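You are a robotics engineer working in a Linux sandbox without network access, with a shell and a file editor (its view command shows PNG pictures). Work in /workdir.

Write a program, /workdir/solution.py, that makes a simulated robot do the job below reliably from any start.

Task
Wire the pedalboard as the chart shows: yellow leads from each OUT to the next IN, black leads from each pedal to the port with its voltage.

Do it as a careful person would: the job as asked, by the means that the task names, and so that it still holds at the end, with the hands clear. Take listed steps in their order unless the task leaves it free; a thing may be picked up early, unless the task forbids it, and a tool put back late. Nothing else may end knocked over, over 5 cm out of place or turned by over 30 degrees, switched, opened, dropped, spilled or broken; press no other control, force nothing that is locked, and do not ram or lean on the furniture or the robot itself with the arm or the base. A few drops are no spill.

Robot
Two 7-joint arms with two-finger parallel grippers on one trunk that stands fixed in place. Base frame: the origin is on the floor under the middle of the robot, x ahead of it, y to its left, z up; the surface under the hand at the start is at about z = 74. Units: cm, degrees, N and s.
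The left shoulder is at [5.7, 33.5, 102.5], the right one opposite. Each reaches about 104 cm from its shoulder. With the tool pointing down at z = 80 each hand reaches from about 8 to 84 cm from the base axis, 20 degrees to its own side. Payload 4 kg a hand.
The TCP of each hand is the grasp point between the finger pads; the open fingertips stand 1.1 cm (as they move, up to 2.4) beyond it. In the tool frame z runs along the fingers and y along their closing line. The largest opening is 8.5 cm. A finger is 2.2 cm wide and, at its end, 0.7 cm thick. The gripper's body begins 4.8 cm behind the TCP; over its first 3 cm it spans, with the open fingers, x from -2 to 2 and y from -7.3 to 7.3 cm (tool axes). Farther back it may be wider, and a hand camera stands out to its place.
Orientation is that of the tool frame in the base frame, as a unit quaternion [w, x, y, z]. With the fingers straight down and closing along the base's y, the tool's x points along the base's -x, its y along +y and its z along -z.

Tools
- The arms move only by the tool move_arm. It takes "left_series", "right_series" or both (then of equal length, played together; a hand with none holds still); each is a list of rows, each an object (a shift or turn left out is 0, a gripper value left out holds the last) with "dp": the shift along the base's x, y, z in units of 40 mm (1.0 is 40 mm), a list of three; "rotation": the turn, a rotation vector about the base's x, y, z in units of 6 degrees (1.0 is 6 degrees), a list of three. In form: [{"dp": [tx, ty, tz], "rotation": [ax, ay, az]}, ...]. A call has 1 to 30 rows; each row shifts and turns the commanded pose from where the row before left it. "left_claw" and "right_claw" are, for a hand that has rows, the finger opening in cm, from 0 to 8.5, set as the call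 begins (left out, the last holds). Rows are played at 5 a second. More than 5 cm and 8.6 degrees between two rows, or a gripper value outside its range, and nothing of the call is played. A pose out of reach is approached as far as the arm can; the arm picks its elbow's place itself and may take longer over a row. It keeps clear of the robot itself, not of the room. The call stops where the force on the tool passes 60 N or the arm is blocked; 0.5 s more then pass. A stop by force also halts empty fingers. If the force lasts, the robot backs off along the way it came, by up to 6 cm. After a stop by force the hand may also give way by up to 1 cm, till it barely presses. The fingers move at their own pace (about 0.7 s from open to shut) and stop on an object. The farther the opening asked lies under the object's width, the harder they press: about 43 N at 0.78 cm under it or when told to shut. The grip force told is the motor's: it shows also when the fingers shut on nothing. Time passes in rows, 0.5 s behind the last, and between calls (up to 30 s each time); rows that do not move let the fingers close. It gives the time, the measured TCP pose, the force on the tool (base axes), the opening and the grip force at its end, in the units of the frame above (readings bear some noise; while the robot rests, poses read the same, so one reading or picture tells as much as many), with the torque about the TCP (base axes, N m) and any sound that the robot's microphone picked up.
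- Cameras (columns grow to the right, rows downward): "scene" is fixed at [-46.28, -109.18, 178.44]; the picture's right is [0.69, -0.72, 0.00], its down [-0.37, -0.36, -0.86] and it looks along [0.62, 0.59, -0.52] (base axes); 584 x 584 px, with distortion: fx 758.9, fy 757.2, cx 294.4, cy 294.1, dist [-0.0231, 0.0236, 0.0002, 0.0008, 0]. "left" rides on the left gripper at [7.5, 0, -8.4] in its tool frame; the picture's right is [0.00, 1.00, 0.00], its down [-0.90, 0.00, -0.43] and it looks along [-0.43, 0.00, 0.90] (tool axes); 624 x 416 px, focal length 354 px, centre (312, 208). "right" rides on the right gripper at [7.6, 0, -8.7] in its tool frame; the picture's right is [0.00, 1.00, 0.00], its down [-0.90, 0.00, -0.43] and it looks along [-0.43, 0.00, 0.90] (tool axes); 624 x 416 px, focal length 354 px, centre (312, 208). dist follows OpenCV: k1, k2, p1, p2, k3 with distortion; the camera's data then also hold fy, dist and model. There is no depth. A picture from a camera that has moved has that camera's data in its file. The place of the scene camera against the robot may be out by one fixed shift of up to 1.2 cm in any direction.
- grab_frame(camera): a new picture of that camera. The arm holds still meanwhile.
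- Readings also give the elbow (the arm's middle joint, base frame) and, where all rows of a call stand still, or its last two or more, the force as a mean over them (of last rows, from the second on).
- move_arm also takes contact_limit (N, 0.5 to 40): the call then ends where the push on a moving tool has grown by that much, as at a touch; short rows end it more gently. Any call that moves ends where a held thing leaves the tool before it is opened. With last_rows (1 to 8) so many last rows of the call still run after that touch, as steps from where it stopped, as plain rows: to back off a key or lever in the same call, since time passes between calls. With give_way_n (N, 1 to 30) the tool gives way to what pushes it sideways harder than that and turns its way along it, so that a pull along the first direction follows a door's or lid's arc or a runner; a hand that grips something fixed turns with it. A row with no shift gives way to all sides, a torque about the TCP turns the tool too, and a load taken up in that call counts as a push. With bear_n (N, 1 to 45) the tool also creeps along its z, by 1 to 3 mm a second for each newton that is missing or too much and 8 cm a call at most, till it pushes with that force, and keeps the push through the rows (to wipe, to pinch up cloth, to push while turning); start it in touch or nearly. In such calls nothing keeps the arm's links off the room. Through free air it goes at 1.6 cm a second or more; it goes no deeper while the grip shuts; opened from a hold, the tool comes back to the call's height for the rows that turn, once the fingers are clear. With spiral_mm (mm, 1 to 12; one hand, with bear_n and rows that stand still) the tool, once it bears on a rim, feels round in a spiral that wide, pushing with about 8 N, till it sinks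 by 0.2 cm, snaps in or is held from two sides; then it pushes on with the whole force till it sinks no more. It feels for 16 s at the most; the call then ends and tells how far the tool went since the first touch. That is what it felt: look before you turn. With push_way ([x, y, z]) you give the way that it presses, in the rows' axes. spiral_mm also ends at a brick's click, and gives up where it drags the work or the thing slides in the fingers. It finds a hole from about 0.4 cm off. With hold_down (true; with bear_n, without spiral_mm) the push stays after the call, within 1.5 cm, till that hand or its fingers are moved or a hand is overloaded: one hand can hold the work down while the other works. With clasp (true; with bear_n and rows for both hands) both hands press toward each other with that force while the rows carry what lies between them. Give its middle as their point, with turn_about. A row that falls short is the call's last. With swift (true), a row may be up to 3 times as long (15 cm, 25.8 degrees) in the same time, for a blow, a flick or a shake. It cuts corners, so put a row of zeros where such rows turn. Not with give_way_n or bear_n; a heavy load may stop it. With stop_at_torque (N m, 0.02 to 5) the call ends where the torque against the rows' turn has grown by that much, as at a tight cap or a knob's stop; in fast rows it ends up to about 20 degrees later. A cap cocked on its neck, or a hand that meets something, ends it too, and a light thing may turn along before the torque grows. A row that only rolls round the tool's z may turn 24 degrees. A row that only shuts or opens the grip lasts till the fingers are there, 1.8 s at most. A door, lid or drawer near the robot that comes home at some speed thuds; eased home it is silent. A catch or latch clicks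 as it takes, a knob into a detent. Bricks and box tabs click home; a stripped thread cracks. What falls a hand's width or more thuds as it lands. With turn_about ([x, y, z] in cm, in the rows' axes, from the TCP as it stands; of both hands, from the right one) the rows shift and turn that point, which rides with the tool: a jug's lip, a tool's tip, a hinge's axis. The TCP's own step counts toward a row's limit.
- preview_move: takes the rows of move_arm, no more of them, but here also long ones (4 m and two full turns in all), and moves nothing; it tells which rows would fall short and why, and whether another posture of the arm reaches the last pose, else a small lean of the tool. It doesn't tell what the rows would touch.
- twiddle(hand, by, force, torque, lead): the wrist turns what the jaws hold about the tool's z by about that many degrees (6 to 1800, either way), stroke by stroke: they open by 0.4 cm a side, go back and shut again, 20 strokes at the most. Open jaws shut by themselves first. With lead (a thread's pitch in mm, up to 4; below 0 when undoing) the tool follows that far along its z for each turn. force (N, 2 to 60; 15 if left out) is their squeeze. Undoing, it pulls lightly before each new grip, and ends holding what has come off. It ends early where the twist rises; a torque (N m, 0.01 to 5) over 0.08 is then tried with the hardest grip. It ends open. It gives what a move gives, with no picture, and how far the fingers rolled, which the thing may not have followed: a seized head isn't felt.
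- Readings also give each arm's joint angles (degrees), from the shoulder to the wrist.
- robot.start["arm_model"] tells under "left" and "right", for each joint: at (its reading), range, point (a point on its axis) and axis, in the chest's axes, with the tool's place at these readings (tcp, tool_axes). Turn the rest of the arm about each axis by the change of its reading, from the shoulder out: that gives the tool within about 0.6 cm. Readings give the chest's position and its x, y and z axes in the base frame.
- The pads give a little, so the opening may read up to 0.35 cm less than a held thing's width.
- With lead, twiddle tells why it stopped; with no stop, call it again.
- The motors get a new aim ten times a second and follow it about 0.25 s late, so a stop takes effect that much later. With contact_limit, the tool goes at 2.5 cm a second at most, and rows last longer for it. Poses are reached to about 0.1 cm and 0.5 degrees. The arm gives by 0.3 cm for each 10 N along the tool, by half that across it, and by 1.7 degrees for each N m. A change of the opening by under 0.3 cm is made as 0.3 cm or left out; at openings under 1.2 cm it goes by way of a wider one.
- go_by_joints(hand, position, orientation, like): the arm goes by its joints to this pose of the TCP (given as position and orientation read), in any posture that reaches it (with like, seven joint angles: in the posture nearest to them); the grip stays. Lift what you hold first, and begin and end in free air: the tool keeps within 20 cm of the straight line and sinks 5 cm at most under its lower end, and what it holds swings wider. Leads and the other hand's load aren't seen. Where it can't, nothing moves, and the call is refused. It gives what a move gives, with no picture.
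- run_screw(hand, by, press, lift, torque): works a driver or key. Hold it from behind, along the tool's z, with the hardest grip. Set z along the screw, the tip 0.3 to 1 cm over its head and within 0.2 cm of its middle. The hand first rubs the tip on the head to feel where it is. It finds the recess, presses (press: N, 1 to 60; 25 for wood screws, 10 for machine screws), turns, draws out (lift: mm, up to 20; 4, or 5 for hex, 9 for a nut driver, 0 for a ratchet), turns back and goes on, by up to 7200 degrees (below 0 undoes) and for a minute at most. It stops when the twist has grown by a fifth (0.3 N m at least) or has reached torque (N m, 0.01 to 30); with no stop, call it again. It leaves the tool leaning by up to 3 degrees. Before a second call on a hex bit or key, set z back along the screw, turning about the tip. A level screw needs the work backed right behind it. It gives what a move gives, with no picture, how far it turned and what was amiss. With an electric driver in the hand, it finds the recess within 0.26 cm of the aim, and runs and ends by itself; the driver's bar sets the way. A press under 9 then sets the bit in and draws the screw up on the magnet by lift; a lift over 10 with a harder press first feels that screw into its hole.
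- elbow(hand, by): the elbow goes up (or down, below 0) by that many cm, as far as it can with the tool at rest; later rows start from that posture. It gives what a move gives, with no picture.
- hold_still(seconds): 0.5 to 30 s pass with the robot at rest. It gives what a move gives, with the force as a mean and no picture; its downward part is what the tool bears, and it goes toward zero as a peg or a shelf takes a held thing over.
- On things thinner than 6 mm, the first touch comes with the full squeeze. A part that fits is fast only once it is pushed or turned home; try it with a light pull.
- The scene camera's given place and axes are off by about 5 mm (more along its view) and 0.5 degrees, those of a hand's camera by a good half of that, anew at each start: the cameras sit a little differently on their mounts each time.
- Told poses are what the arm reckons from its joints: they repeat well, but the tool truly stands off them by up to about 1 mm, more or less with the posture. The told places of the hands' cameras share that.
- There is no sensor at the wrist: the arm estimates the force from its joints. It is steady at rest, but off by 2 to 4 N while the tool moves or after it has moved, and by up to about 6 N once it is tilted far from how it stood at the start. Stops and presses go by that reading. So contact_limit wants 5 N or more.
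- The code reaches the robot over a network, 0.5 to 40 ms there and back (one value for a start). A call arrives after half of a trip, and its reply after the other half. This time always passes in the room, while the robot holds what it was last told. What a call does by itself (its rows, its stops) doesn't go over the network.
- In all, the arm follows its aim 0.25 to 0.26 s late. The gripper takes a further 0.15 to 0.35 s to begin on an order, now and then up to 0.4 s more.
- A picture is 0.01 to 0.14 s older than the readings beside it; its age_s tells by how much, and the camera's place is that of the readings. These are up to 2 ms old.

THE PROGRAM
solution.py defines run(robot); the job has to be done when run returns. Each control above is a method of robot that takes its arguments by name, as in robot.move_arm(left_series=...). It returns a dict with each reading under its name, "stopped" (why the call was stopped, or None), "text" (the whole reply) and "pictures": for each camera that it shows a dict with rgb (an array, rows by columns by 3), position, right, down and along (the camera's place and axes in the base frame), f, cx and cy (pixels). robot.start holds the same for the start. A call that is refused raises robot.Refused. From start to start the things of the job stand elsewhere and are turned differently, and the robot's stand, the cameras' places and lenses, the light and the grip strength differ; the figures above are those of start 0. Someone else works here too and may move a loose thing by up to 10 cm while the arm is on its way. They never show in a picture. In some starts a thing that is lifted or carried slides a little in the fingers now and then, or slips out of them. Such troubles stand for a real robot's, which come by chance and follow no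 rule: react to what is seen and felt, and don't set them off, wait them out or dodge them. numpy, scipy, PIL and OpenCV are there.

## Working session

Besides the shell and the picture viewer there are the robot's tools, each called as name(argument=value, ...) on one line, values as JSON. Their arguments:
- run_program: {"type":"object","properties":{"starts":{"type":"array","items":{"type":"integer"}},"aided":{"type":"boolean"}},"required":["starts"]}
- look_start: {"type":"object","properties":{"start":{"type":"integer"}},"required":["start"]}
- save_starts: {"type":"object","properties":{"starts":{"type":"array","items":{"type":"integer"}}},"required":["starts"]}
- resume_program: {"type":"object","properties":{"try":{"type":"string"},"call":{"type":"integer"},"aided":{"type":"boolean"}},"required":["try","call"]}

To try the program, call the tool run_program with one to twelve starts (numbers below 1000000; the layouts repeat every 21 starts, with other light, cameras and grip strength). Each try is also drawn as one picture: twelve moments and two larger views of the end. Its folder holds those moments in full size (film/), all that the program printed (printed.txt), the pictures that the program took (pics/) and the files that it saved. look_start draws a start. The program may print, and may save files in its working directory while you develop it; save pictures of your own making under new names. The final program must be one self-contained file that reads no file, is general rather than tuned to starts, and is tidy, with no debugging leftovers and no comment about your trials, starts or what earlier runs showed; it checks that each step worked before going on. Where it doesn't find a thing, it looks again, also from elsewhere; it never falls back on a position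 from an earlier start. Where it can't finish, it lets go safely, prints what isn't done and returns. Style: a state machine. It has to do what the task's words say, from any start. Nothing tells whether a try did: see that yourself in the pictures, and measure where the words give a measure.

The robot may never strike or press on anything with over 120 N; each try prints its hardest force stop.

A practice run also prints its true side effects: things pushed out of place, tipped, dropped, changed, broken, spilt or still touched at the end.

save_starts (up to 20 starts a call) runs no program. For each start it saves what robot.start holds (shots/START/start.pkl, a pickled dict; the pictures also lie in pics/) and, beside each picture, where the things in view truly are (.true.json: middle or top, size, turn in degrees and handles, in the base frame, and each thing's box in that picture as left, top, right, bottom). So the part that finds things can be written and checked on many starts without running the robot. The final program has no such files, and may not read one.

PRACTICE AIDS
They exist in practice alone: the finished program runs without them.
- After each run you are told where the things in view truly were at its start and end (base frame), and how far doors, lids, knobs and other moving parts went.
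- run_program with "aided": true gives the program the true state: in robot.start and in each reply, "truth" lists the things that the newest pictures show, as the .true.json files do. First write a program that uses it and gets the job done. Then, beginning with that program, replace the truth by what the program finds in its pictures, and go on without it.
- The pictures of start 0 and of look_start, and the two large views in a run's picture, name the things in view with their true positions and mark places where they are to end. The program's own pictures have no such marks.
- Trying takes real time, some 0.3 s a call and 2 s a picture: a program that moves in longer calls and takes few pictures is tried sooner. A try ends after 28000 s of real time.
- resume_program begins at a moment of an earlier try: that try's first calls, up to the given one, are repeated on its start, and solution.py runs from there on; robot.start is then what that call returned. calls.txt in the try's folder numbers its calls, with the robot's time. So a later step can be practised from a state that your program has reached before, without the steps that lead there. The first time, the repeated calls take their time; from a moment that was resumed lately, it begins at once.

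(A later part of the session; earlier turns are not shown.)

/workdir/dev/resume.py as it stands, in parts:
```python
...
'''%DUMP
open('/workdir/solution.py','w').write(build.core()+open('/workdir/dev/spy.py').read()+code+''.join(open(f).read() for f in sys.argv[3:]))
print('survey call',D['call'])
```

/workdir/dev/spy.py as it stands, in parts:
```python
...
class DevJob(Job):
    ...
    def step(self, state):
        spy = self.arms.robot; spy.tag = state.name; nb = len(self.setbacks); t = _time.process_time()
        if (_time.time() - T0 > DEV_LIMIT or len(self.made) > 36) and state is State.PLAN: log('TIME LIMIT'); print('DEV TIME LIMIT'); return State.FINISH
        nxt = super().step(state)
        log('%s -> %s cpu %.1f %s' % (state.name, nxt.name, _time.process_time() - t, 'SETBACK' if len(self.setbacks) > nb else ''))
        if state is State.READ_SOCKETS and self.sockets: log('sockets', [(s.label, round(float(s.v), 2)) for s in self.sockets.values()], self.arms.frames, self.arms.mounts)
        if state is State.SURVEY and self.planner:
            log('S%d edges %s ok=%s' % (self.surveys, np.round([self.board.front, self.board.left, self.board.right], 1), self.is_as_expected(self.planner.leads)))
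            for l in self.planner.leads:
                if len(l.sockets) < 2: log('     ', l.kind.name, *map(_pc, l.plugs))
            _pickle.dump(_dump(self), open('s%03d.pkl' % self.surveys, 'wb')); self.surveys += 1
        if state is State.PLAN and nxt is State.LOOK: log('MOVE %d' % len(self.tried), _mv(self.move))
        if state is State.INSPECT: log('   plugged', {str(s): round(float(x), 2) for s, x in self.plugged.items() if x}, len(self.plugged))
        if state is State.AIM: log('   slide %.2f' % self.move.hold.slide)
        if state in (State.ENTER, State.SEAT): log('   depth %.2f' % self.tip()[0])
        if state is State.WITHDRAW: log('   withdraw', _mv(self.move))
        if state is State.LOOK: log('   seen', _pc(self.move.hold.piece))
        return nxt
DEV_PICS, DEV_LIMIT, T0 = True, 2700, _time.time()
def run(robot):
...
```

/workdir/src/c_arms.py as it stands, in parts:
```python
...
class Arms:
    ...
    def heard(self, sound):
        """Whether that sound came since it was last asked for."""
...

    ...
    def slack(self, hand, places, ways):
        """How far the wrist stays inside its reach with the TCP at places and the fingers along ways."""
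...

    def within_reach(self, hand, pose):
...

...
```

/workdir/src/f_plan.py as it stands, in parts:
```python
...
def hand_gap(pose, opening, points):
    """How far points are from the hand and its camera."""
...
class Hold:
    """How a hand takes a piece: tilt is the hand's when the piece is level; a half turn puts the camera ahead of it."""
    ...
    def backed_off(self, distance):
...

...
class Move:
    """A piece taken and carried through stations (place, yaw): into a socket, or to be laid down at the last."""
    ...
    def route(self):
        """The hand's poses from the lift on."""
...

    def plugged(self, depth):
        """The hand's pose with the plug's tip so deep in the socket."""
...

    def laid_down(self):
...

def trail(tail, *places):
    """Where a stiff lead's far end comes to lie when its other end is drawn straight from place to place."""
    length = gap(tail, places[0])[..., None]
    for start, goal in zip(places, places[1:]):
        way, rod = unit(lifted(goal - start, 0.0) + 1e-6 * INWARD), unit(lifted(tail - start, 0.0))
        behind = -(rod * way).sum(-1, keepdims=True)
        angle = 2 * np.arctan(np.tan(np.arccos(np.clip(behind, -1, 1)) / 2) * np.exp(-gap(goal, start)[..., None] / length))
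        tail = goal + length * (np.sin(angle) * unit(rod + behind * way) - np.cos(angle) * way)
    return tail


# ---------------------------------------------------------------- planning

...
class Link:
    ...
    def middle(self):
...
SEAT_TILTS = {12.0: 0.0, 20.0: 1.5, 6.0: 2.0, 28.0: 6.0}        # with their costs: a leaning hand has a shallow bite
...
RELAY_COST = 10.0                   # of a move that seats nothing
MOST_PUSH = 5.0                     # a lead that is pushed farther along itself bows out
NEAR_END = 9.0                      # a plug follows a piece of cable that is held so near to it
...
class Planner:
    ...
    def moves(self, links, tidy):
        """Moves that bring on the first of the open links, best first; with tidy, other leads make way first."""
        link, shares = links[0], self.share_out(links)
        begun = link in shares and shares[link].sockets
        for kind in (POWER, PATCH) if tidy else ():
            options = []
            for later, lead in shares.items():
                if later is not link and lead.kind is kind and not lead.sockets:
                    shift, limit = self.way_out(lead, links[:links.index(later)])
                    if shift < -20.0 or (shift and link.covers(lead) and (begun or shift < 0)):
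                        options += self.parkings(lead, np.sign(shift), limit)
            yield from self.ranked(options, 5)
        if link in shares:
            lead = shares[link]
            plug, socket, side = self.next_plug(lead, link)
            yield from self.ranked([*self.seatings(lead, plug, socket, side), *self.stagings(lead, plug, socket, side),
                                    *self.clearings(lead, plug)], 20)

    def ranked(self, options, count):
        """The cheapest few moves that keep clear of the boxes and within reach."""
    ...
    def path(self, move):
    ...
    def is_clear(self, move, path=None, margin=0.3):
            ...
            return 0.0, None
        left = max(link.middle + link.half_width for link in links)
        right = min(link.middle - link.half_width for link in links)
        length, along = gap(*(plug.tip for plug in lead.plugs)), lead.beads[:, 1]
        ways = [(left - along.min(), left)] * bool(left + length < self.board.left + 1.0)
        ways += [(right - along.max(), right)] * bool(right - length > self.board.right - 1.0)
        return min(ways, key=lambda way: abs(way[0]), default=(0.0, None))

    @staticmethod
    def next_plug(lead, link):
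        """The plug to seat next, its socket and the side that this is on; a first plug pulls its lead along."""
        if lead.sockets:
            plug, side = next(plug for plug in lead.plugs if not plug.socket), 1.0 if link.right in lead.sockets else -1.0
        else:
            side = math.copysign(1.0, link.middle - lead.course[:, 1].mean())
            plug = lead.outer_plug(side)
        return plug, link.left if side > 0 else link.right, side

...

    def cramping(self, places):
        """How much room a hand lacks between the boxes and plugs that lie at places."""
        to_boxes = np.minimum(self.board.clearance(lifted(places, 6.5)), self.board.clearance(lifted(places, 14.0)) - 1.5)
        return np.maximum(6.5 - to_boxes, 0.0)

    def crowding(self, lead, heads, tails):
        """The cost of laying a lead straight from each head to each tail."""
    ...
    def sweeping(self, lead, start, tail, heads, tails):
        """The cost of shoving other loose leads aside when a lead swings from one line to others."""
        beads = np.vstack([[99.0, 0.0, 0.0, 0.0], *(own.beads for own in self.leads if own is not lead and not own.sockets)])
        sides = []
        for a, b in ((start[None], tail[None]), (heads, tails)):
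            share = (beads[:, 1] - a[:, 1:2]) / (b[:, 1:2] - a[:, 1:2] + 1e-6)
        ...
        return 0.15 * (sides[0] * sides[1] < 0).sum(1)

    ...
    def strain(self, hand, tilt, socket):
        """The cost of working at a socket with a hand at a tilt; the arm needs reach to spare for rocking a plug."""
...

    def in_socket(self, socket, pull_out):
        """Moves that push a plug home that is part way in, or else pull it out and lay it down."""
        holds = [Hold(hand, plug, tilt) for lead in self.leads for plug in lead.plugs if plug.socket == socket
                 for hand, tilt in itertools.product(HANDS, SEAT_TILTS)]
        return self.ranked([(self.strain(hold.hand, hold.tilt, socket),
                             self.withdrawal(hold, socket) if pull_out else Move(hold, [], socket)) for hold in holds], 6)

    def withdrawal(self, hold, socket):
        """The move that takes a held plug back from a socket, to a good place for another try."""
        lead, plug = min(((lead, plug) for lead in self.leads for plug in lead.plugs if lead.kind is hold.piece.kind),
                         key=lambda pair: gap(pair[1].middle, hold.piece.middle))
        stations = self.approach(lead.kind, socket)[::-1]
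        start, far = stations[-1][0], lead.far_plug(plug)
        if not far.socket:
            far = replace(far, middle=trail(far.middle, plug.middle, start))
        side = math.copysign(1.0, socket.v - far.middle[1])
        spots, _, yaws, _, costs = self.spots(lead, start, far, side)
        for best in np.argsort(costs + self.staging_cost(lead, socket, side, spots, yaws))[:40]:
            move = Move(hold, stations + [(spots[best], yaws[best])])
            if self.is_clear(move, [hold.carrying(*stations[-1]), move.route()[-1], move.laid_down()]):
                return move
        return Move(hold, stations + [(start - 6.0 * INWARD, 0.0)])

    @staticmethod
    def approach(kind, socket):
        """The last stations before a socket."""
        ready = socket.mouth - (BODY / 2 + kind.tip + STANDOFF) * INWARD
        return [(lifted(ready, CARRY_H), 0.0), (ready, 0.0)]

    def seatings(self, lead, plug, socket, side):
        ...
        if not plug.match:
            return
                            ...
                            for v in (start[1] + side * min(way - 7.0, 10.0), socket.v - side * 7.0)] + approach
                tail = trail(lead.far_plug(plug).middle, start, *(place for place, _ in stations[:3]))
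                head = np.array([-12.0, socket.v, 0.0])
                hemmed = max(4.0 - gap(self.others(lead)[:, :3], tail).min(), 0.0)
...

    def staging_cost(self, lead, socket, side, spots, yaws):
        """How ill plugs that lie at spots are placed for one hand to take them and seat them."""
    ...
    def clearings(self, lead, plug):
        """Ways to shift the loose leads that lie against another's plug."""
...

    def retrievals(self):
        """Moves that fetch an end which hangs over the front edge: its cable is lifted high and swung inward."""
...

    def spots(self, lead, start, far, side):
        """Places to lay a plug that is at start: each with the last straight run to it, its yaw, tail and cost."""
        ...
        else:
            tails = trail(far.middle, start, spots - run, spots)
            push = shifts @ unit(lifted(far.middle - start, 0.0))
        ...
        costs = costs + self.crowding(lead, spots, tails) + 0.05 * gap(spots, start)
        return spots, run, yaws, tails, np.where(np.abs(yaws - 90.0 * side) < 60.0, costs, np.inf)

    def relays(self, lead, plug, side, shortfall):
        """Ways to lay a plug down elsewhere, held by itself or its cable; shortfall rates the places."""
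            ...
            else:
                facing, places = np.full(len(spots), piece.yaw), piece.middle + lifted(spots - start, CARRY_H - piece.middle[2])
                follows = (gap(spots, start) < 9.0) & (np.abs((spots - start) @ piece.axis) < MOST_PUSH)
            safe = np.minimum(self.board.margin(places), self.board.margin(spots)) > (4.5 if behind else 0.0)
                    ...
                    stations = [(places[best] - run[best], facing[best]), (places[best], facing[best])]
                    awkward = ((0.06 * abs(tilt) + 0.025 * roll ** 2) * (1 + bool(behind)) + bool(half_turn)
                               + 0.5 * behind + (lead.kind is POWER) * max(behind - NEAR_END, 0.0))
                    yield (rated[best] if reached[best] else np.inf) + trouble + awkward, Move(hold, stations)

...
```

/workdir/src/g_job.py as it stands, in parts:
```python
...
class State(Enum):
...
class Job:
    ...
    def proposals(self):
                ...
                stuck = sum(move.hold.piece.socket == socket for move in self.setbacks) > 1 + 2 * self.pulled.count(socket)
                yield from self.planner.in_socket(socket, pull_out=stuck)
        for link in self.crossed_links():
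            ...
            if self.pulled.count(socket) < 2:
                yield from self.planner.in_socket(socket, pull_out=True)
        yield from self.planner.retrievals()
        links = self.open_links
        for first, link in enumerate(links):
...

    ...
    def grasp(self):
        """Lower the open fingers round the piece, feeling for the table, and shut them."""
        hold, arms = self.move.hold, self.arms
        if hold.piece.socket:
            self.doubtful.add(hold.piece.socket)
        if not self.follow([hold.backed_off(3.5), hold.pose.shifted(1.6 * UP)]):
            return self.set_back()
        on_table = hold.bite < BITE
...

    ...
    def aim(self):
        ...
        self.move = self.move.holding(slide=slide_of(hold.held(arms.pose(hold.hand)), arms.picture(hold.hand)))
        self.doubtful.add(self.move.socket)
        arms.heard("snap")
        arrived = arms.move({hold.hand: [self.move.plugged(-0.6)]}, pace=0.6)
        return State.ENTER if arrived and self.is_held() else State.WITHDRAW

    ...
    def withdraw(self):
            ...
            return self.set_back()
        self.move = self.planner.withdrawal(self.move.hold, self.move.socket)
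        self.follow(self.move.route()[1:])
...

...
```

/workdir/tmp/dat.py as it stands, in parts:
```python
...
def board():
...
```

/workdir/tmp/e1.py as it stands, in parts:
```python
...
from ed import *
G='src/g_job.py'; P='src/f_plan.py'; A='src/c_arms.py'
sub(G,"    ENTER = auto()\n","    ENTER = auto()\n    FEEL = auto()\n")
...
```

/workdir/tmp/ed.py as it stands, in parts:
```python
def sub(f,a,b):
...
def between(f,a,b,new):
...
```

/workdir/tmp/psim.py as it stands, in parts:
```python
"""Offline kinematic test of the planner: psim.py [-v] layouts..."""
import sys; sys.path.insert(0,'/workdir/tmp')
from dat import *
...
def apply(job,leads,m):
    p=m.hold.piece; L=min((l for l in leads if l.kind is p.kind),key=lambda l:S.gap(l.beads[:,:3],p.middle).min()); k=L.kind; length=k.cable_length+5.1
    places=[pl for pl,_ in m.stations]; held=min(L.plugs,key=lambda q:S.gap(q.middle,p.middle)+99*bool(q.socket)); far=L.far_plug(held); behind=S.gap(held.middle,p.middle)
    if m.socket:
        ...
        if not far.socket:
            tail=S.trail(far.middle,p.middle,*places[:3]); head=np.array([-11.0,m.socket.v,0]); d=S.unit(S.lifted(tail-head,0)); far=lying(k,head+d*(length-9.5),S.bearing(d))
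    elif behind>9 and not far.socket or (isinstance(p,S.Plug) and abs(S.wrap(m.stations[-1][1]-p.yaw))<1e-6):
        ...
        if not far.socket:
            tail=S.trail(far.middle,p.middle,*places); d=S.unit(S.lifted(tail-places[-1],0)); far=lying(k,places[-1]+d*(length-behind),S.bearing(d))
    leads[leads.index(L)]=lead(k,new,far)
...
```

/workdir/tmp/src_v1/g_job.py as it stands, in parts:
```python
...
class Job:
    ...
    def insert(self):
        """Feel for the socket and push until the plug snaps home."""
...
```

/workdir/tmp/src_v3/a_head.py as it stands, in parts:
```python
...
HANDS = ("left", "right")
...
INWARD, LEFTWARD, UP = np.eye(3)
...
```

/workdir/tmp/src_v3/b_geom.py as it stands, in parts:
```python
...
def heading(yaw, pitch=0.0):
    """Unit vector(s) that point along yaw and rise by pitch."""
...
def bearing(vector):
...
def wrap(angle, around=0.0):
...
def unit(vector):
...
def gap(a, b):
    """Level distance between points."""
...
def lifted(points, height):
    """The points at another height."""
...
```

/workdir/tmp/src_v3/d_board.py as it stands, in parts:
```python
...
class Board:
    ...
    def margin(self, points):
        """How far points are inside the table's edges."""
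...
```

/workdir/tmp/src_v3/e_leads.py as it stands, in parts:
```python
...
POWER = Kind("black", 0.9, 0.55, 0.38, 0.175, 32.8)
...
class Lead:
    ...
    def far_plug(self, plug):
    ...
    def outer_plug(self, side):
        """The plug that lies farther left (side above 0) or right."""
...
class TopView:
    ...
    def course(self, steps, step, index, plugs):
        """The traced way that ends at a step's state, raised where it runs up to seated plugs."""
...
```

```bash
cd /workdir; cat > tmp/e2.py <<'E'
import sys; sys.path.insert(0,'/workdir/tmp')
from ed import *
G='src/g_job.py'; P='src/f_plan.py'; L='src/e_leads.py'
sub(G,"""        self.doubtful.add(self.move.socket)
        arms.heard("snap")
""","""        self.doubtful.add(self.move.socket)
""")
sub(G,"""        hold, arms = self.move.hold, self.arms
        if hold.piece.socket:
            self.doubtful.add(hold.piece.socket)
""","""        hold, arms = self.move.hold, self.arms
        arms.sounds.clear()
        if hold.piece.socket:
            self.doubtful.add(hold.piece.socket)
""")
sub(G,"        yield from self.planner.retrievals()\n","")
between(P,"def trail(tail, *places):","# ---------------------------------------------------------------- planning",'''def trail(lead, tail, *places):
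    """Where a lead's far end comes to lie when its other end is drawn straight from place to place."""
    length = max(gap(*(plug.middle for plug in lead.plugs)), lead.kind.cable_length + 3.0)
    for start, goal in zip(places, places[1:]):
        for share in np.linspace(0.1, 1.0, 10):
            way = lifted(start + share * (goal - start) - tail, 0.0)
            tail = tail + np.maximum(gap(way, 0.0) - length, 0.0)[..., None] * unit(way)
    return tail


''')
sub(P,"MOST_PUSH = 5.0 ","UNPLUG_COST = 30.0\nMIRED = 8.0                         # a plug whose place costs more than this is better dragged out\nMOST_PUSH = 5.0 ")
sub(P,"""                                    *self.clearings(lead, plug)], 20)""","""                                    *self.clearings(lead, plug), *self.drags(lead, plug)], 20)""")
between(P,"    @staticmethod\n    def next_plug(lead, link):","    def cramping(self, places):",'''    def next_plug(self, lead, link):
        """The plug to seat next, its socket and the side that this is on; a first plug pulls its lead along."""
        sockets = {1.0: link.left, -1.0: link.right}
        if lead.sockets:
            side = 1.0 if link.right in lead.sockets else -1.0
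            return next(plug for plug in lead.plugs if not plug.socket), sockets[side], side
        side = math.copysign(1.0, link.middle - lead.course[:, 1].mean())
        head, tail = lead.outer_plug(side).middle, lead.outer_plug(-side).middle
        if gap(tail, sockets[side].mouth) < lead.kind.cable_length + 6.0 and self.mire(lead, tail) > max(self.mire(lead, head), MIRED):
            side = -side
        return lead.outer_plug(side), sockets[side], side

    def others(self, lead, seated=(False, True)):
        """The beads of the other leads, or of just the loose or the seated ones."""
        return np.vstack([[99.0, 0.0, 0.0, 0.0],
                          *(own.beads for own in self.leads if own is not lead and bool(own.sockets) in seated)])

    def trouble(self, hold, lead, socket=None):
        """The cost of a hold: endless if it can't be taken, high if other cables are in the fingers' way."""
        if (not self.arms.within_reach(hold.hand, hold.pose) or self.board.margin(hold.piece.middle) < 0.8
                or hand_gap(hold.pose, hold.opening, self.board.skin).min() < 0.4):
            return np.inf
        beads = self.others(lead)
        if not isinstance(hold.piece, Plug) and gap(beads[:, :3], hold.piece.middle).min() < 0.6:
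            return np.inf
        room = np.min([hand_gap(pose, hold.opening, beads[:, :3])
                       for pose in (hold.pose, hold.backed_off(2.0), hold.backed_off(4.0))], axis=0) - beads[:, 3]
        if ((room < 0.0) & (beads[:, 2] > 3.0) & (beads[:, 3] > 0.5)).any():        # a seated plug does not give way
            return np.inf
        room = (room - np.interp(beads[:, 2], [2.9, 3.4], [0.0, 0.8])).min()       # the fingers' links can catch a high cable
        cost = np.interp(room, [-0.15, 0.1, 0.6], [40.0, 6.0, 0.0]) + np.interp(abs(hold.pose.yaw), [100, 170], [0, 6])
        for failed in self.setbacks:
            alike = (failed.hold.hand, failed.hold.tilt) == (hold.hand, hold.tilt)
            cost += (6.0 + 2.0 * alike) * (gap(failed.hold.piece.middle, hold.piece.middle) < 2.5)
            cost += 2.0 * (alike and socket is not None and failed.socket == socket)
        return cost

    def mire(self, lead, places):
        """The cost of a plug's lying at places: next to loops, where it can't be seen, or where moves have failed."""
        loops = self.others(lead, seated=[True])
        lack = np.interp(loops[:, 2], [0.5, 2.9, 4.1], [2.4, 3.2, 4.8]) - gap(places[..., None, :], loops[:, :3])
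        unseen = sum(20.0 * (gap(places, plug.middle) < 7.0) for plug in lead.plugs if not plug.match)
        failed = sum(5.0 * (gap(places, move.hold.piece.middle) < 3.0) for move in self.setbacks)
        return 10.0 * np.maximum(lack.max(-1), 0.0) + unseen + failed

''')
sub(P,"""        beads = np.vstack([[99.0, 0.0, 0.0, 0.0], *(own.beads for own in self.leads if own is not lead and not own.sockets)])
        sides = []
""","""        beads, sides = self.others(lead, seated=[False]), []
""")
between(P,"    def in_socket(self, socket, pull_out):","    @staticmethod\n    def approach",'''    def in_socket(self, socket, pull_out):
        """Ways to push a plug home that is part way in, or else to pull it out and lay it down."""
        for plug in (plug for lead in self.leads for plug in lead.plugs if plug.socket == socket):
            for hand, tilt in itertools.product(HANDS, SEAT_TILTS):
                hold, cost = Hold(hand, plug, tilt), self.strain(hand, tilt, socket)
                if self.arms.within_reach(hand, hold.pose):
                    further, move = self.withdrawal(hold, socket) if pull_out else (0.0, Move(hold, [], socket))
                    yield cost + 0.2 * further, move

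    def withdrawal(self, hold, socket):
        """The cost and the move of taking a held plug back from a socket, to a good place for another try."""
        lead, plug = min(((lead, plug) for lead in self.leads for plug in lead.plugs if lead.kind is hold.piece.kind),
                         key=lambda pair: gap(pair[1].middle, hold.piece.middle))
        stations = self.approach(lead.kind, socket)[::-1]
        start, far = stations[-1][0], lead.far_plug(plug)
        if not far.socket:
            far = replace(far, middle=trail(lead, far.middle, plug.middle, start))
        options = [(200.0, Move(hold, stations + [(start - 6.0 * INWARD, 0.0)]))]
        for side in [math.copysign(1.0, socket.v - far.middle[1])] if far.socket else (1.0, -1.0):
            spots, run, yaws, _, costs = self.spots(lead, start, far, side)
            costs = costs + np.minimum(self.staging_cost(lead, socket, side, spots, yaws), RELAY_COST)
            costs[self.arms.slack(hold.hand, lifted(spots, 3.0), heading(yaws, hold.tilt - 90.0)) < 2.5] = np.inf
            options += [(costs[best], Move(hold, stations + [(spots[best] - run[best], yaws[best]), (spots[best], yaws[best])]))
                        for best in np.argsort(costs)[:20]]
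        return next(((cost, move) for cost, move in sorted(options, key=lambda option: option[0])
                     if self.is_clear(move, [*move.route()[-3:], move.laid_down()])), options[0])

''')
sub(P,"""                tail = trail(lead.far_plug(plug).middle, start, *(place for place, _ in stations[:3]))
""","""                tail = trail(lead, lead.far_plug(plug).middle, start, *(place for place, _ in stations[:3]))
""")
between(P,"    def retrievals(self):","    def spots(self, lead, start, far, side):",'''    def drags(self, lead, plug):
        """Ways to drag a mired plug out by its lead's other plug, which may have to leave its socket for that."""
        far = lead.far_plug(plug)
        if self.mire(lead, plug.middle) < MIRED:
            return []
        if far.socket:
            return [(UNPLUG_COST + cost, move) for cost, move in self.in_socket(far.socket, pull_out=True)]
        return [option for side in (1.0, -1.0) for option in self.relays(lead, far, side, lambda *_: 0.0)]

''')
between(P,"""            tails = trail(far.middle, start, spots - run, spots)""","""        return spots, run, yaws""",'''            turning = trail(lead, far.middle, start, spots - run)
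            tails, push = trail(lead, turning, spots - run, spots), gap(start, far.middle) - gap(spots, far.middle)
            costs = (np.where(push < MOST_PUSH, 0.6 * np.maximum(push, 0.0), np.inf) + self.mire(lead, tails)
                     + self.sweeping(lead, start, far.middle, spots - run, turning))
        yaws = wrap(bearing(spots - tails), 90.0 * side)
        costs = costs + self.crowding(lead, spots, tails) + 1.5 * self.mire(lead, spots) + 0.05 * gap(spots, start)
''')
sub(P,"""            else:
                facing, places = np.full""","""            elif lead.kind is POWER or lead.sockets:        # only a stiff, loose lead shifts as a whole
                continue
            else:
                facing, places = np.full""")
sub(P,"""                    awkward = ((0.06 * abs(tilt) + 0.025 * roll ** 2) * (1 + bool(behind)) + bool(half_turn)
                               + 0.5 * behind + (lead.kind is POWER) * max(behind - NEAR_END, 0.0))
""","""                    awkward = (0.06 * abs(tilt) + 0.025 * roll ** 2) * (1 + bool(behind)) + bool(half_turn) + 0.5 * behind
""")
sub(G,"""                yield from self.planner.in_socket(socket, pull_out=stuck)""","""                yield from self.planner.ranked(self.planner.in_socket(socket, pull_out=stuck), 6)""")
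sub(G,"""                yield from self.planner.in_socket(socket, pull_out=True)""","""                yield from self.planner.ranked(self.planner.in_socket(socket, pull_out=True), 6)""")
sub(G,"        self.move = self.planner.withdrawal(self.move.hold, self.move.socket)","        _, self.move = self.planner.withdrawal(self.move.hold, self.move.socket)")
sub('dev/spy.py',"(State.ENTER, State.SEAT)","(State.ENTER, State.FEEL, State.SEAT)")
sub('dev/spy.py',"len(self.made) > 36","len(self.made) > 45")
sub('dev/spy.py',"True, 2700,","True, 3600,")
sub('tmp/psim.py',"tail=S.trail(far.middle,p.middle,*places[:3])","tail=S.trail(L,far.middle,p.middle,*places[:3])")
sub('tmp/psim.py',"tail=S.trail(far.middle,p.middle,*places);","tail=S.trail(L,far.middle,p.middle,*places);")
sub('tmp/psim.py',"S.gap(q.middle,p.middle)+99*bool(q.socket)); far","S.gap(q.middle,p.middle)+99*(bool(q.socket) and not p.socket)); job.plugged.pop(p.socket,None); far")
E
python3 tmp/e2.py; nproc; time (for a in "0 1 2 3 4 5" "6 7 8 9 10" "11 12 13 14 15" "16 17 18 19 20"; do python3 tmp/psim.py -v $a > tmp/ps_${a%% *}.txt 2>&1 & done; wait); cat tmp/ps_0.txt tmp/ps_6.txt tmp/ps_11.txt tmp/ps_16.txt
```

```text
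2
0 25 open 0 cable 2 r B(-7,-40)t-34>(-14,-55) | r B(-5,-36)t-24>(-9,-53) | r B(-3,-51)>(-8,-58) | r Y(-18,7)>(-16,-55) | l Y(-8,9)t28>greIN | l Y(-2,45)>(-9,52) | l Y(-8,13)t12>bluOUT | l Yc(-5,25)t12>(-8,24) | l Y(-7,17)t12>bluIN | l Y(-10,41)t12>redOUT | r B(-5,-16)R>(-15,-1) | l B(-15,-1)t12>red9V | l B(-2,26)t12>(-16,46) | l B(-13,8)t12>gre9V | l B(-14,32)t12>red9V | r B(-10,-17)t28>blu12V | r B(-12,-15)t12>gre12V | r Y(-16,-21)t20>greOUT | r B(-8,-58)>(-16,-58) | r Bc(-6,-30)t24>(-15,-24) | r B(-15,-16)t12>gre18V | r B(-2,0)t12>(-18,25) | r B(-15,-13)t12>gre18V | r B(-16,14)t12>gre18V | r Y(-14,-41)t20>broIN
1 19 open 0 cable 1 r B(-16,-49)>(-16,-52) | r B(-16,-41)>(-14,-56) | r Y(-4,-3)R>(-8,-58) | r Y(-9,6)t12>greIN | l Y(-4,40)>(-9,52) | l Y(-11,13)t12>bluOUT | l Y(-6,18)t12>bluIN | l Y(-10,41)t12>redOUT | l B(-14,-3)>(-16,26) | l B(-16,26)t12>red9V | l Bc(-12,6)t24>(-8,5) | r B(-8,-4)t12>gre9V | r B(-6,-15)t20>blu12V | r B(-14,-14)t12>gre12V | r B(-11,-19)t12>gre18V | r B(-12,-28)t12>gre18V | r Y(-6,-24)R>(-9,-23) | r Y(-9,-23)t20>greOUT | r Y(-9,-41)t20>broIN
2 18 open 0 cable 1 r B(-13,-49)>(-16,-58) | r B(-2,-42)T>(-8,-55) | r Y(-3,-2)R>(-12,-55) | l Y(-6,9)>(-10,1) | r Y(-10,1)t12>greIN | l Y(-9,13)t12>bluOUT | l Y(-15,6)t12>bluIN | l Y(-17,40)t12>redOUT | l B(-16,-6)t6>red9V | l Bc(-13,6)t12>(-8,5) | l B(-8,-4)t12>gre9V | r Y(-12,-55)>(-10,-58) | r B(-7,-17)t20>blu12V | r B(-11,-15)t12>gre12V | r B(-7,-21)t12>gre18V | r B(-14,-28)t12>gre18V | r Y(-10,-24)t20>greOUT | r Y(-10,-41)t20>broIN
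3 16 open 0 cable 0 r B(-5,-46)>(-10,-55) | r Y(-4,-4)R>(-8,-58) | r Y(-12,3)t12>greIN | l Y(-11,13)t12>bluOUT | l Y(-17,9)t12>bluIN | l Y(-16,41)t12>redOUT | l B(-18,-5)t6>red9V | l B(-2,26)t12>(-16,46) | r B(-13,8)t12>gre9V | l B(-14,32)t12>red9V | r B(-14,-8)t20>blu12V | r B(-13,-15)t12>gre12V | r B(-9,-17)t12>gre18V | r B(-11,-28)t12>gre18V | r Y(-7,-24)t20>greOUT | r Y(-9,-41)t20>broIN
4 19 open 0 cable 1 r B(-5,-45)>(-8,-55) | r B(-12,-49)>(-14,-53) | r Y(-11,7)>(-10,-58) | l Y(-7,8)>(-10,5) | r Y(-10,5)t12>greIN | l Y(-7,13)t12>bluOUT | l Y(-17,6)t12>bluIN | l Y(-17,40)t12>redOUT | l B(-16,-4)>(-16,2) | l B(-16,2)t12>red9V | l Bc(-13,6)>(-8,5) | r B(-8,-4)t12>gre9V | r B(-4,-17)R>(-15,-14) | r B(-15,-14)t20>blu12V | r B(-13,-15)t12>gre12V | r B(-9,-17)t12>gre18V | r B(-8,-28)t12>gre18V | r Y(-11,-24)t20>greOUT | r Y(-10,-41)t20>broIN
5 18 open 0 cable 1 r B(-12,-44)>(-14,-56) | r B(-7,-48)>(-9,-55) | r Y(-6,7)>(-10,-58) | r Y(-11,12)t6>greIN | r Y(-6,13)t12>bluOUT | l Y(-17,36)t12>redOUT | l Y(-16,-1)t12>bluIN | r B(-19,-10)t28>red9V | l Bc(-13,6)t12>(-8,5) | r B(-8,-4)t12>gre9V | r B(-5,-17)R>(-8,-1) | r B(-8,-1)t12>blu12V | r B(-8,-14)t6>gre12V | l B(-11,-19)t-44>(-14,-16) | r B(-14,-16)t12>gre18V | r B(-13,-28)t12>gre18V | r Y(-10,-24)t20>greOUT | r Y(-10,-41)t20>broIN
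6 19 open 0 cable 3 l B(-7,-50)t-44T>(-14,-53) | l Y(-11,3)t-44T>(-10,-55) | l Yc(-3,33)>(-8,33) | l Yc(-5,17)t12>(-10,16) | l Y(-8,5)t12>greIN | l Y(-10,13)t12>bluOUT | l Y(-16,9)t12>bluIN | l Y(-15,41)t12>redOUT | l B(-15,-2)t12>red9V | l Bc(-13,6)t12>(-8,5) | l B(-8,-4)t12>gre9V | l B(-18,-5)t12>blu12V | l B(-13,-15)t12>gre12V | l B(-6,-16)t12>gre18V | l Y(-11,-21)R>(-8,-22) | l B(-12,-28)t12>gre18V | l Y(-8,-22)>(-12,-20) | l Y(-12,-20)t20>greOUT | l Y(-11,-41)t20>broIN
7 15 open 0 cable 0 r B(-15,-46)>(-14,-53) | r B(-9,-45)>(-10,-58) | r Y(-12,3)>(-16,-58) | r Y(-7,4)t6>greIN | l Y(-6,13)t12>bluOUT | l Y(-9,17)t12>bluIN | l Y(-5,40)t12>redOUT | l B(-18,1)t12>red9V | r B(-14,-2)t12>gre9V | r B(-11,-16)t20>blu12V | r B(-12,-15)t12>gre12V | r B(-9,-20)t12>gre18V | r B(-10,-28)t12>gre18V | r Y(-16,-24)t20>greOUT | r Y(-14,-41)t20>broIN
8 19 open 0 cable 2 r B(-8,-42)>(-14,-58) | r B(-3,-49)>(-8,-53) | r B(-3,-40)t12T>(-16,-52) | r Y(-7,4)>(-10,-58) | l Y(-3,12)R>(-9,7) | r Y(-9,7)t12>greIN | r Y(-5,13)t20>bluOUT | l Y(-15,5)t12>bluIN | l Y(-15,41)t12>redOUT | r B(-6,-15)t28>red9V | l Bc(-13,6)t24>(-8,5) | r B(-8,-4)t12>gre9V | r B(-10,-16)t12>blu12V | r B(-8,-14)t6>gre12V | r Yc(-10,-29)>(-8,-26) | r B(-12,-20)t12>gre18V | r B(-12,-28)t12>gre18V | r Y(-8,-22)t20>greOUT | r Y(-10,-41)t20>broIN
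9 19 open 0 cable 1 r B(-6,-45)>(-8,-53) | r Y(-8,4)t-12>(-16,-58) | r Y(-12,4)t6>greIN | l Y(-11,13)t12>bluOUT | l Y(-15,9)t12>bluIN | l Y(-16,41)t12>redOUT | l B(-17,0)t12>red9V | l B(-2,26)t12>(-16,46) | l B(-13,8)t12>gre9V | l B(-14,32)t12>red9V | r B(-7,-16)t12>gre18V | r B(-9,-28)t12>gre18V | r B(-11,-52)>(-12,-55) | r Y(-14,-24)t20>greOUT | r B(-12,-55)>(-16,-58) | r Bc(-7,-30)>(-15,-3) | l B(-15,5)t12>blu12V | r B(-14,-14)t6>gre12V | r Y(-14,-41)t20>broIN
10 20 open 0 cable 0 r B(-20,-44)>(-16,-56) | r B(-6,-49)>(-9,-55) | r Y(-13,3)>(-8,-58) | r Y(-9,5)t6>greIN | l Y(-3,37)>(-14,53) | l Y(-9,13)t12>bluOUT | l Y(-6,20)t12>bluIN | l Y(-12,41)t12>redOUT | r B(-9,-15)>(-12,11) | l B(-12,11)t12>red9V | l B(-2,26)t12>(-16,46) | l B(-12,8)t12>gre9V | l B(-14,32)t12>red9V | r B(-4,-17)R>(-14,4) | l B(-14,4)t12>blu12V | r B(-10,-15)t12>gre12V | r B(-12,-19)t12>gre18V | r B(-13,-28)t12>gre18V | r Y(-8,-24)t20>greOUT | r Y(-9,-41)t20>broIN
11 18 open 0 cable 1 r B(-5,-32)R>(-14,-56) | r B(0,-47)>(-9,-55) | r Y(-4,1)R>(-16,-55) | l Y(-13,8)t20>greIN | l Y(-6,43)>(-9,53) | l Y(-11,13)t12>bluOUT | l Y(-6,20)t12>bluIN | l Y(-9,41)t12>redOUT | l B(-18,-7)t12>red9V | l Bc(-13,6)>(-8,5) | l B(-8,-4)t12>gre9V | r B(-6,-17)>(-14,-5) | l B(-14,-5)t12>blu12V | r B(-9,-15)t6>gre12V | r B(-11,-19)t12>gre18V | r B(-11,-28)t12>gre18V | r Y(-13,-21)t20>greOUT | r Y(-14,-41)t20>broIN
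12 20 open 0 cable 2 r B(-11,-45)>(-14,-53) | r B(-6,-43)>(-8,-53) | r Y(-9,3)>(-12,-58) | l Y(-3,11)R>(-12,7) | r Y(-12,7)t12>greIN | l Y(-6,13)t12>bluOUT | l Y(-18,6)t12>bluIN | l Y(-19,40)t12>redOUT | l B(-16,-6)>(-16,1) | l B(-16,1)t12>red9V | l Bc(-13,6)>(-8,5) | r B(-8,-4)t12>gre9V | r B(-9,-16)t20>blu12V | r B(-9,-15)t6>gre12V | r B(-5,-16)R>(-8,-19) | r B(-8,-19)t12>gre18V | r Yc(-11,-33)>(-9,-30) | r B(-13,-28)t12>gre18V | r Y(-7,-22)t20>greOUT | r Y(-11,-41)t20>broIN
13 16 open 0 cable 2 r B(-9,-37)R>(-10,-55) | r Y(-9,7)>(-14,-58) | l Yc(-2,34)>(-10,31) | l Yc(-6,18)>(-12,16) | r Y(-8,4)t12>greIN | l Y(-11,13)t12>bluOUT | l Y(-16,6)t12>bluIN | l Y(-17,40)t12>redOUT | l B(-16,-4)t6>red9V | r B(-15,-2)t12>gre9V | r B(-13,-14)t20>blu12V | r B(-10,-15)t12>gre12V | r B(-7,-17)t12>gre18V | r B(-10,-28)t12>gre18V | r Y(-13,-24)t20>greOUT | r Y(-12,-41)t20>broIN
14 21 open 0 cable 3 r Bc(-9,-38)>(-14,-49) | r B(-9,-50)>(-10,-53) | r Y(-13,3)>(-14,-58) | l Y(-7,5)t28>greIN | l Y(-15,46)>(-15,53) | l Y(-7,13)t12>bluOUT | l Y(-6,21)t12>bluIN | l Y(-13,41)t12>redOUT | l B(-16,-1)t12>red9V | l Bc(-13,6)>(-8,5) | l B(-8,-4)t12>gre9V | r B(-7,-16)t12>gre18V | r Y(-13,-24)R>(-16,-25) | r B(-12,-28)t12>gre18V | r B(-10,-53)>(-9,-56) | r Y(-16,-25)t20>greOUT | r B(-9,-56)>(-16,-58) | r Bc(-7,-30)>(-15,-5) | l B(-15,4)t12>blu12V | r B(-14,-14)t6>gre12V | r Y(-12,-41)t20>broIN
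15 20 open 0 cable 2 r B(-7,-35)t-12>(-15,-53) | r B(-11,-41)R>(-9,-56) | r Y(-6,3)>(-12,-58) | r Y(-11,7)t12>greIN | l Y(-4,46)>(-9,52) | r Y(-12,13)t12>bluOUT | l Yc(-5,33)>(-11,32) | l Y(-7,17)t12>bluIN | l Y(-12,41)t12>redOUT | r B(-14,-14)t20>red9V | l B(-2,26)t12>(-16,44) | r B(-13,6)t12>gre9V | l B(-15,32)t12>red9V | r B(-7,-16)t12>blu12V | r B(-14,-14)t12>gre12V | r B(-12,-19)t12>gre18V | r Yc(-11,-33)>(-14,-32) | r B(-9,-28)t12>gre18V | r Y(-15,-24)t20>greOUT | r Y(-11,-41)t20>broIN
16 23 open 0 cable 1 r B(-10,-42)>(-14,-53) | r B(-4,-46)t-12>(-10,-58) | r Y(-4,0)R>(-16,-55) | r Y(-13,3)t12>greIN | l Y(-3,48)>(-9,52) | l Y(-12,13)t12>bluOUT | l Yc(-5,33)>(-11,32) | l Y(-7,17)t12>bluIN | l Y(-12,41)t12>redOUT | r Y(-14,-21)R>(-16,-19) | r B(-12,-16)>(-14,8) | l B(-14,8)t12>red9V | l B(-2,26)t12>(-12,47) | l B(-12,9)t20>gre9V | l B(-11,32)t12>red9V | r B(-5,-17)R>(-8,-2) | r B(-8,-2)t20>blu12V | r B(-8,-14)t6>gre12V | r Y(-16,-52)>(-14,-55) | r B(-8,-20)t12>gre18V | r B(-10,-28)t12>gre18V | r Y(-16,-21)t20>greOUT | r Y(-12,-41)t20>broIN
17 17 open 0 cable 0 r B(-11,-46)>(-14,-53) | r B(-3,-41)T>(-9,-55) | r Y(-10,4)>(-16,-58) | l Y(-3,7)R>(-14,8) | r Y(-14,8)t12>greIN | l Y(-6,13)t12>bluOUT | l Y(-18,4)t12>bluIN | l Y(-16,40)t12>redOUT | l B(-13,1)t6>red9V | r B(-14,-2)t12>gre9V | r B(-12,-16)t20>blu12V | r B(-11,-15)t12>gre12V | r B(-5,-17)R>(-8,-16) | r B(-8,-16)t12>gre18V | r B(-10,-28)t12>gre18V | r Y(-15,-24)t20>greOUT | r Y(-14,-41)t20>broIN
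18 18 open 0 cable 1 r B(-11,-40)>(-12,-53) | r B(-7,-50)>(-8,-55) | r Y(-6,8)>(-9,-58) | r Y(-13,13)t6>greIN | l Y(-7,44)>(-16,53) | l Y(-8,13)t12>bluOUT | l Y(-5,22)t20>bluIN | l Y(-14,41)t12>redOUT | l B(-17,1)t12>red9V | r B(-14,-2)t12>gre9V | r B(-12,-16)t20>blu12V | r B(-13,-15)t12>gre12V | r B(-5,-17)R>(-9,-14) | r B(-9,-14)t12>gre18V | r Yc(-9,-33)>(-12,-32) | r B(-8,-28)t12>gre18V | r Y(-14,-23)t20>greOUT | r Y(-10,-41)t20>broIN
19 19 open 0 cable 3 r B(-11,-47)>(-14,-55) | r B(-3,-45)T>(-9,-53) | r Y(-10,5)>(-16,-55) | l Yc(-6,19)>(-8,17) | r Y(-7,13)t12>greIN | r Y(-10,13)t12>bluOUT | l Y(-14,36)t12>redOUT | l Y(-16,-1)t12>bluIN | r B(-16,-10)t20>red9V | l Bc(-13,6)t12>(-8,5) | r B(-8,-4)t12>gre9V | r B(-4,-16)R>(-8,-2) | r B(-8,-2)t12>blu12V | r Bc(-10,-22)>(-11,-26) | r B(-8,-14)t6>gre12V | r B(-11,-22)t12>gre18V | r B(-11,-28)t12>gre18V | r Y(-14,-21)t20>greOUT | r Y(-14,-41)t20>broIN
20 20 open 0 cable 2 r B(-10,-44)>(-14,-55) | r B(-0,-49)>(-9,-53) | r Y(-5,4)R>(-8,-58) | r Y(-13,7)t12>greIN | l Y(-10,13)t12>bluOUT | l Y(-17,8)t12>bluIN | l Y(-17,40)t12>redOUT | l B(-15,-5)>(-15,2) | l B(-15,2)t12>red9V | l Bc(-13,6)>(-8,5) | r B(-8,-4)t12>gre9V | r B(-9,-17)t12>gre18V | r B(-12,-28)t12>gre18V | r B(-9,-53)R>(-10,-56) | r Y(-7,-24)t20>greOUT | r B(-10,-56)>(-16,-58) | r Bc(-7,-30)t12>(-15,-26) | r B(-15,-17)t20>blu12V | r B(-14,-14)t6>gre12V | r Y(-9,-41)t20>broIN
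real	0m26.872s
user	0m50.727s
sys	0m0.791s
```

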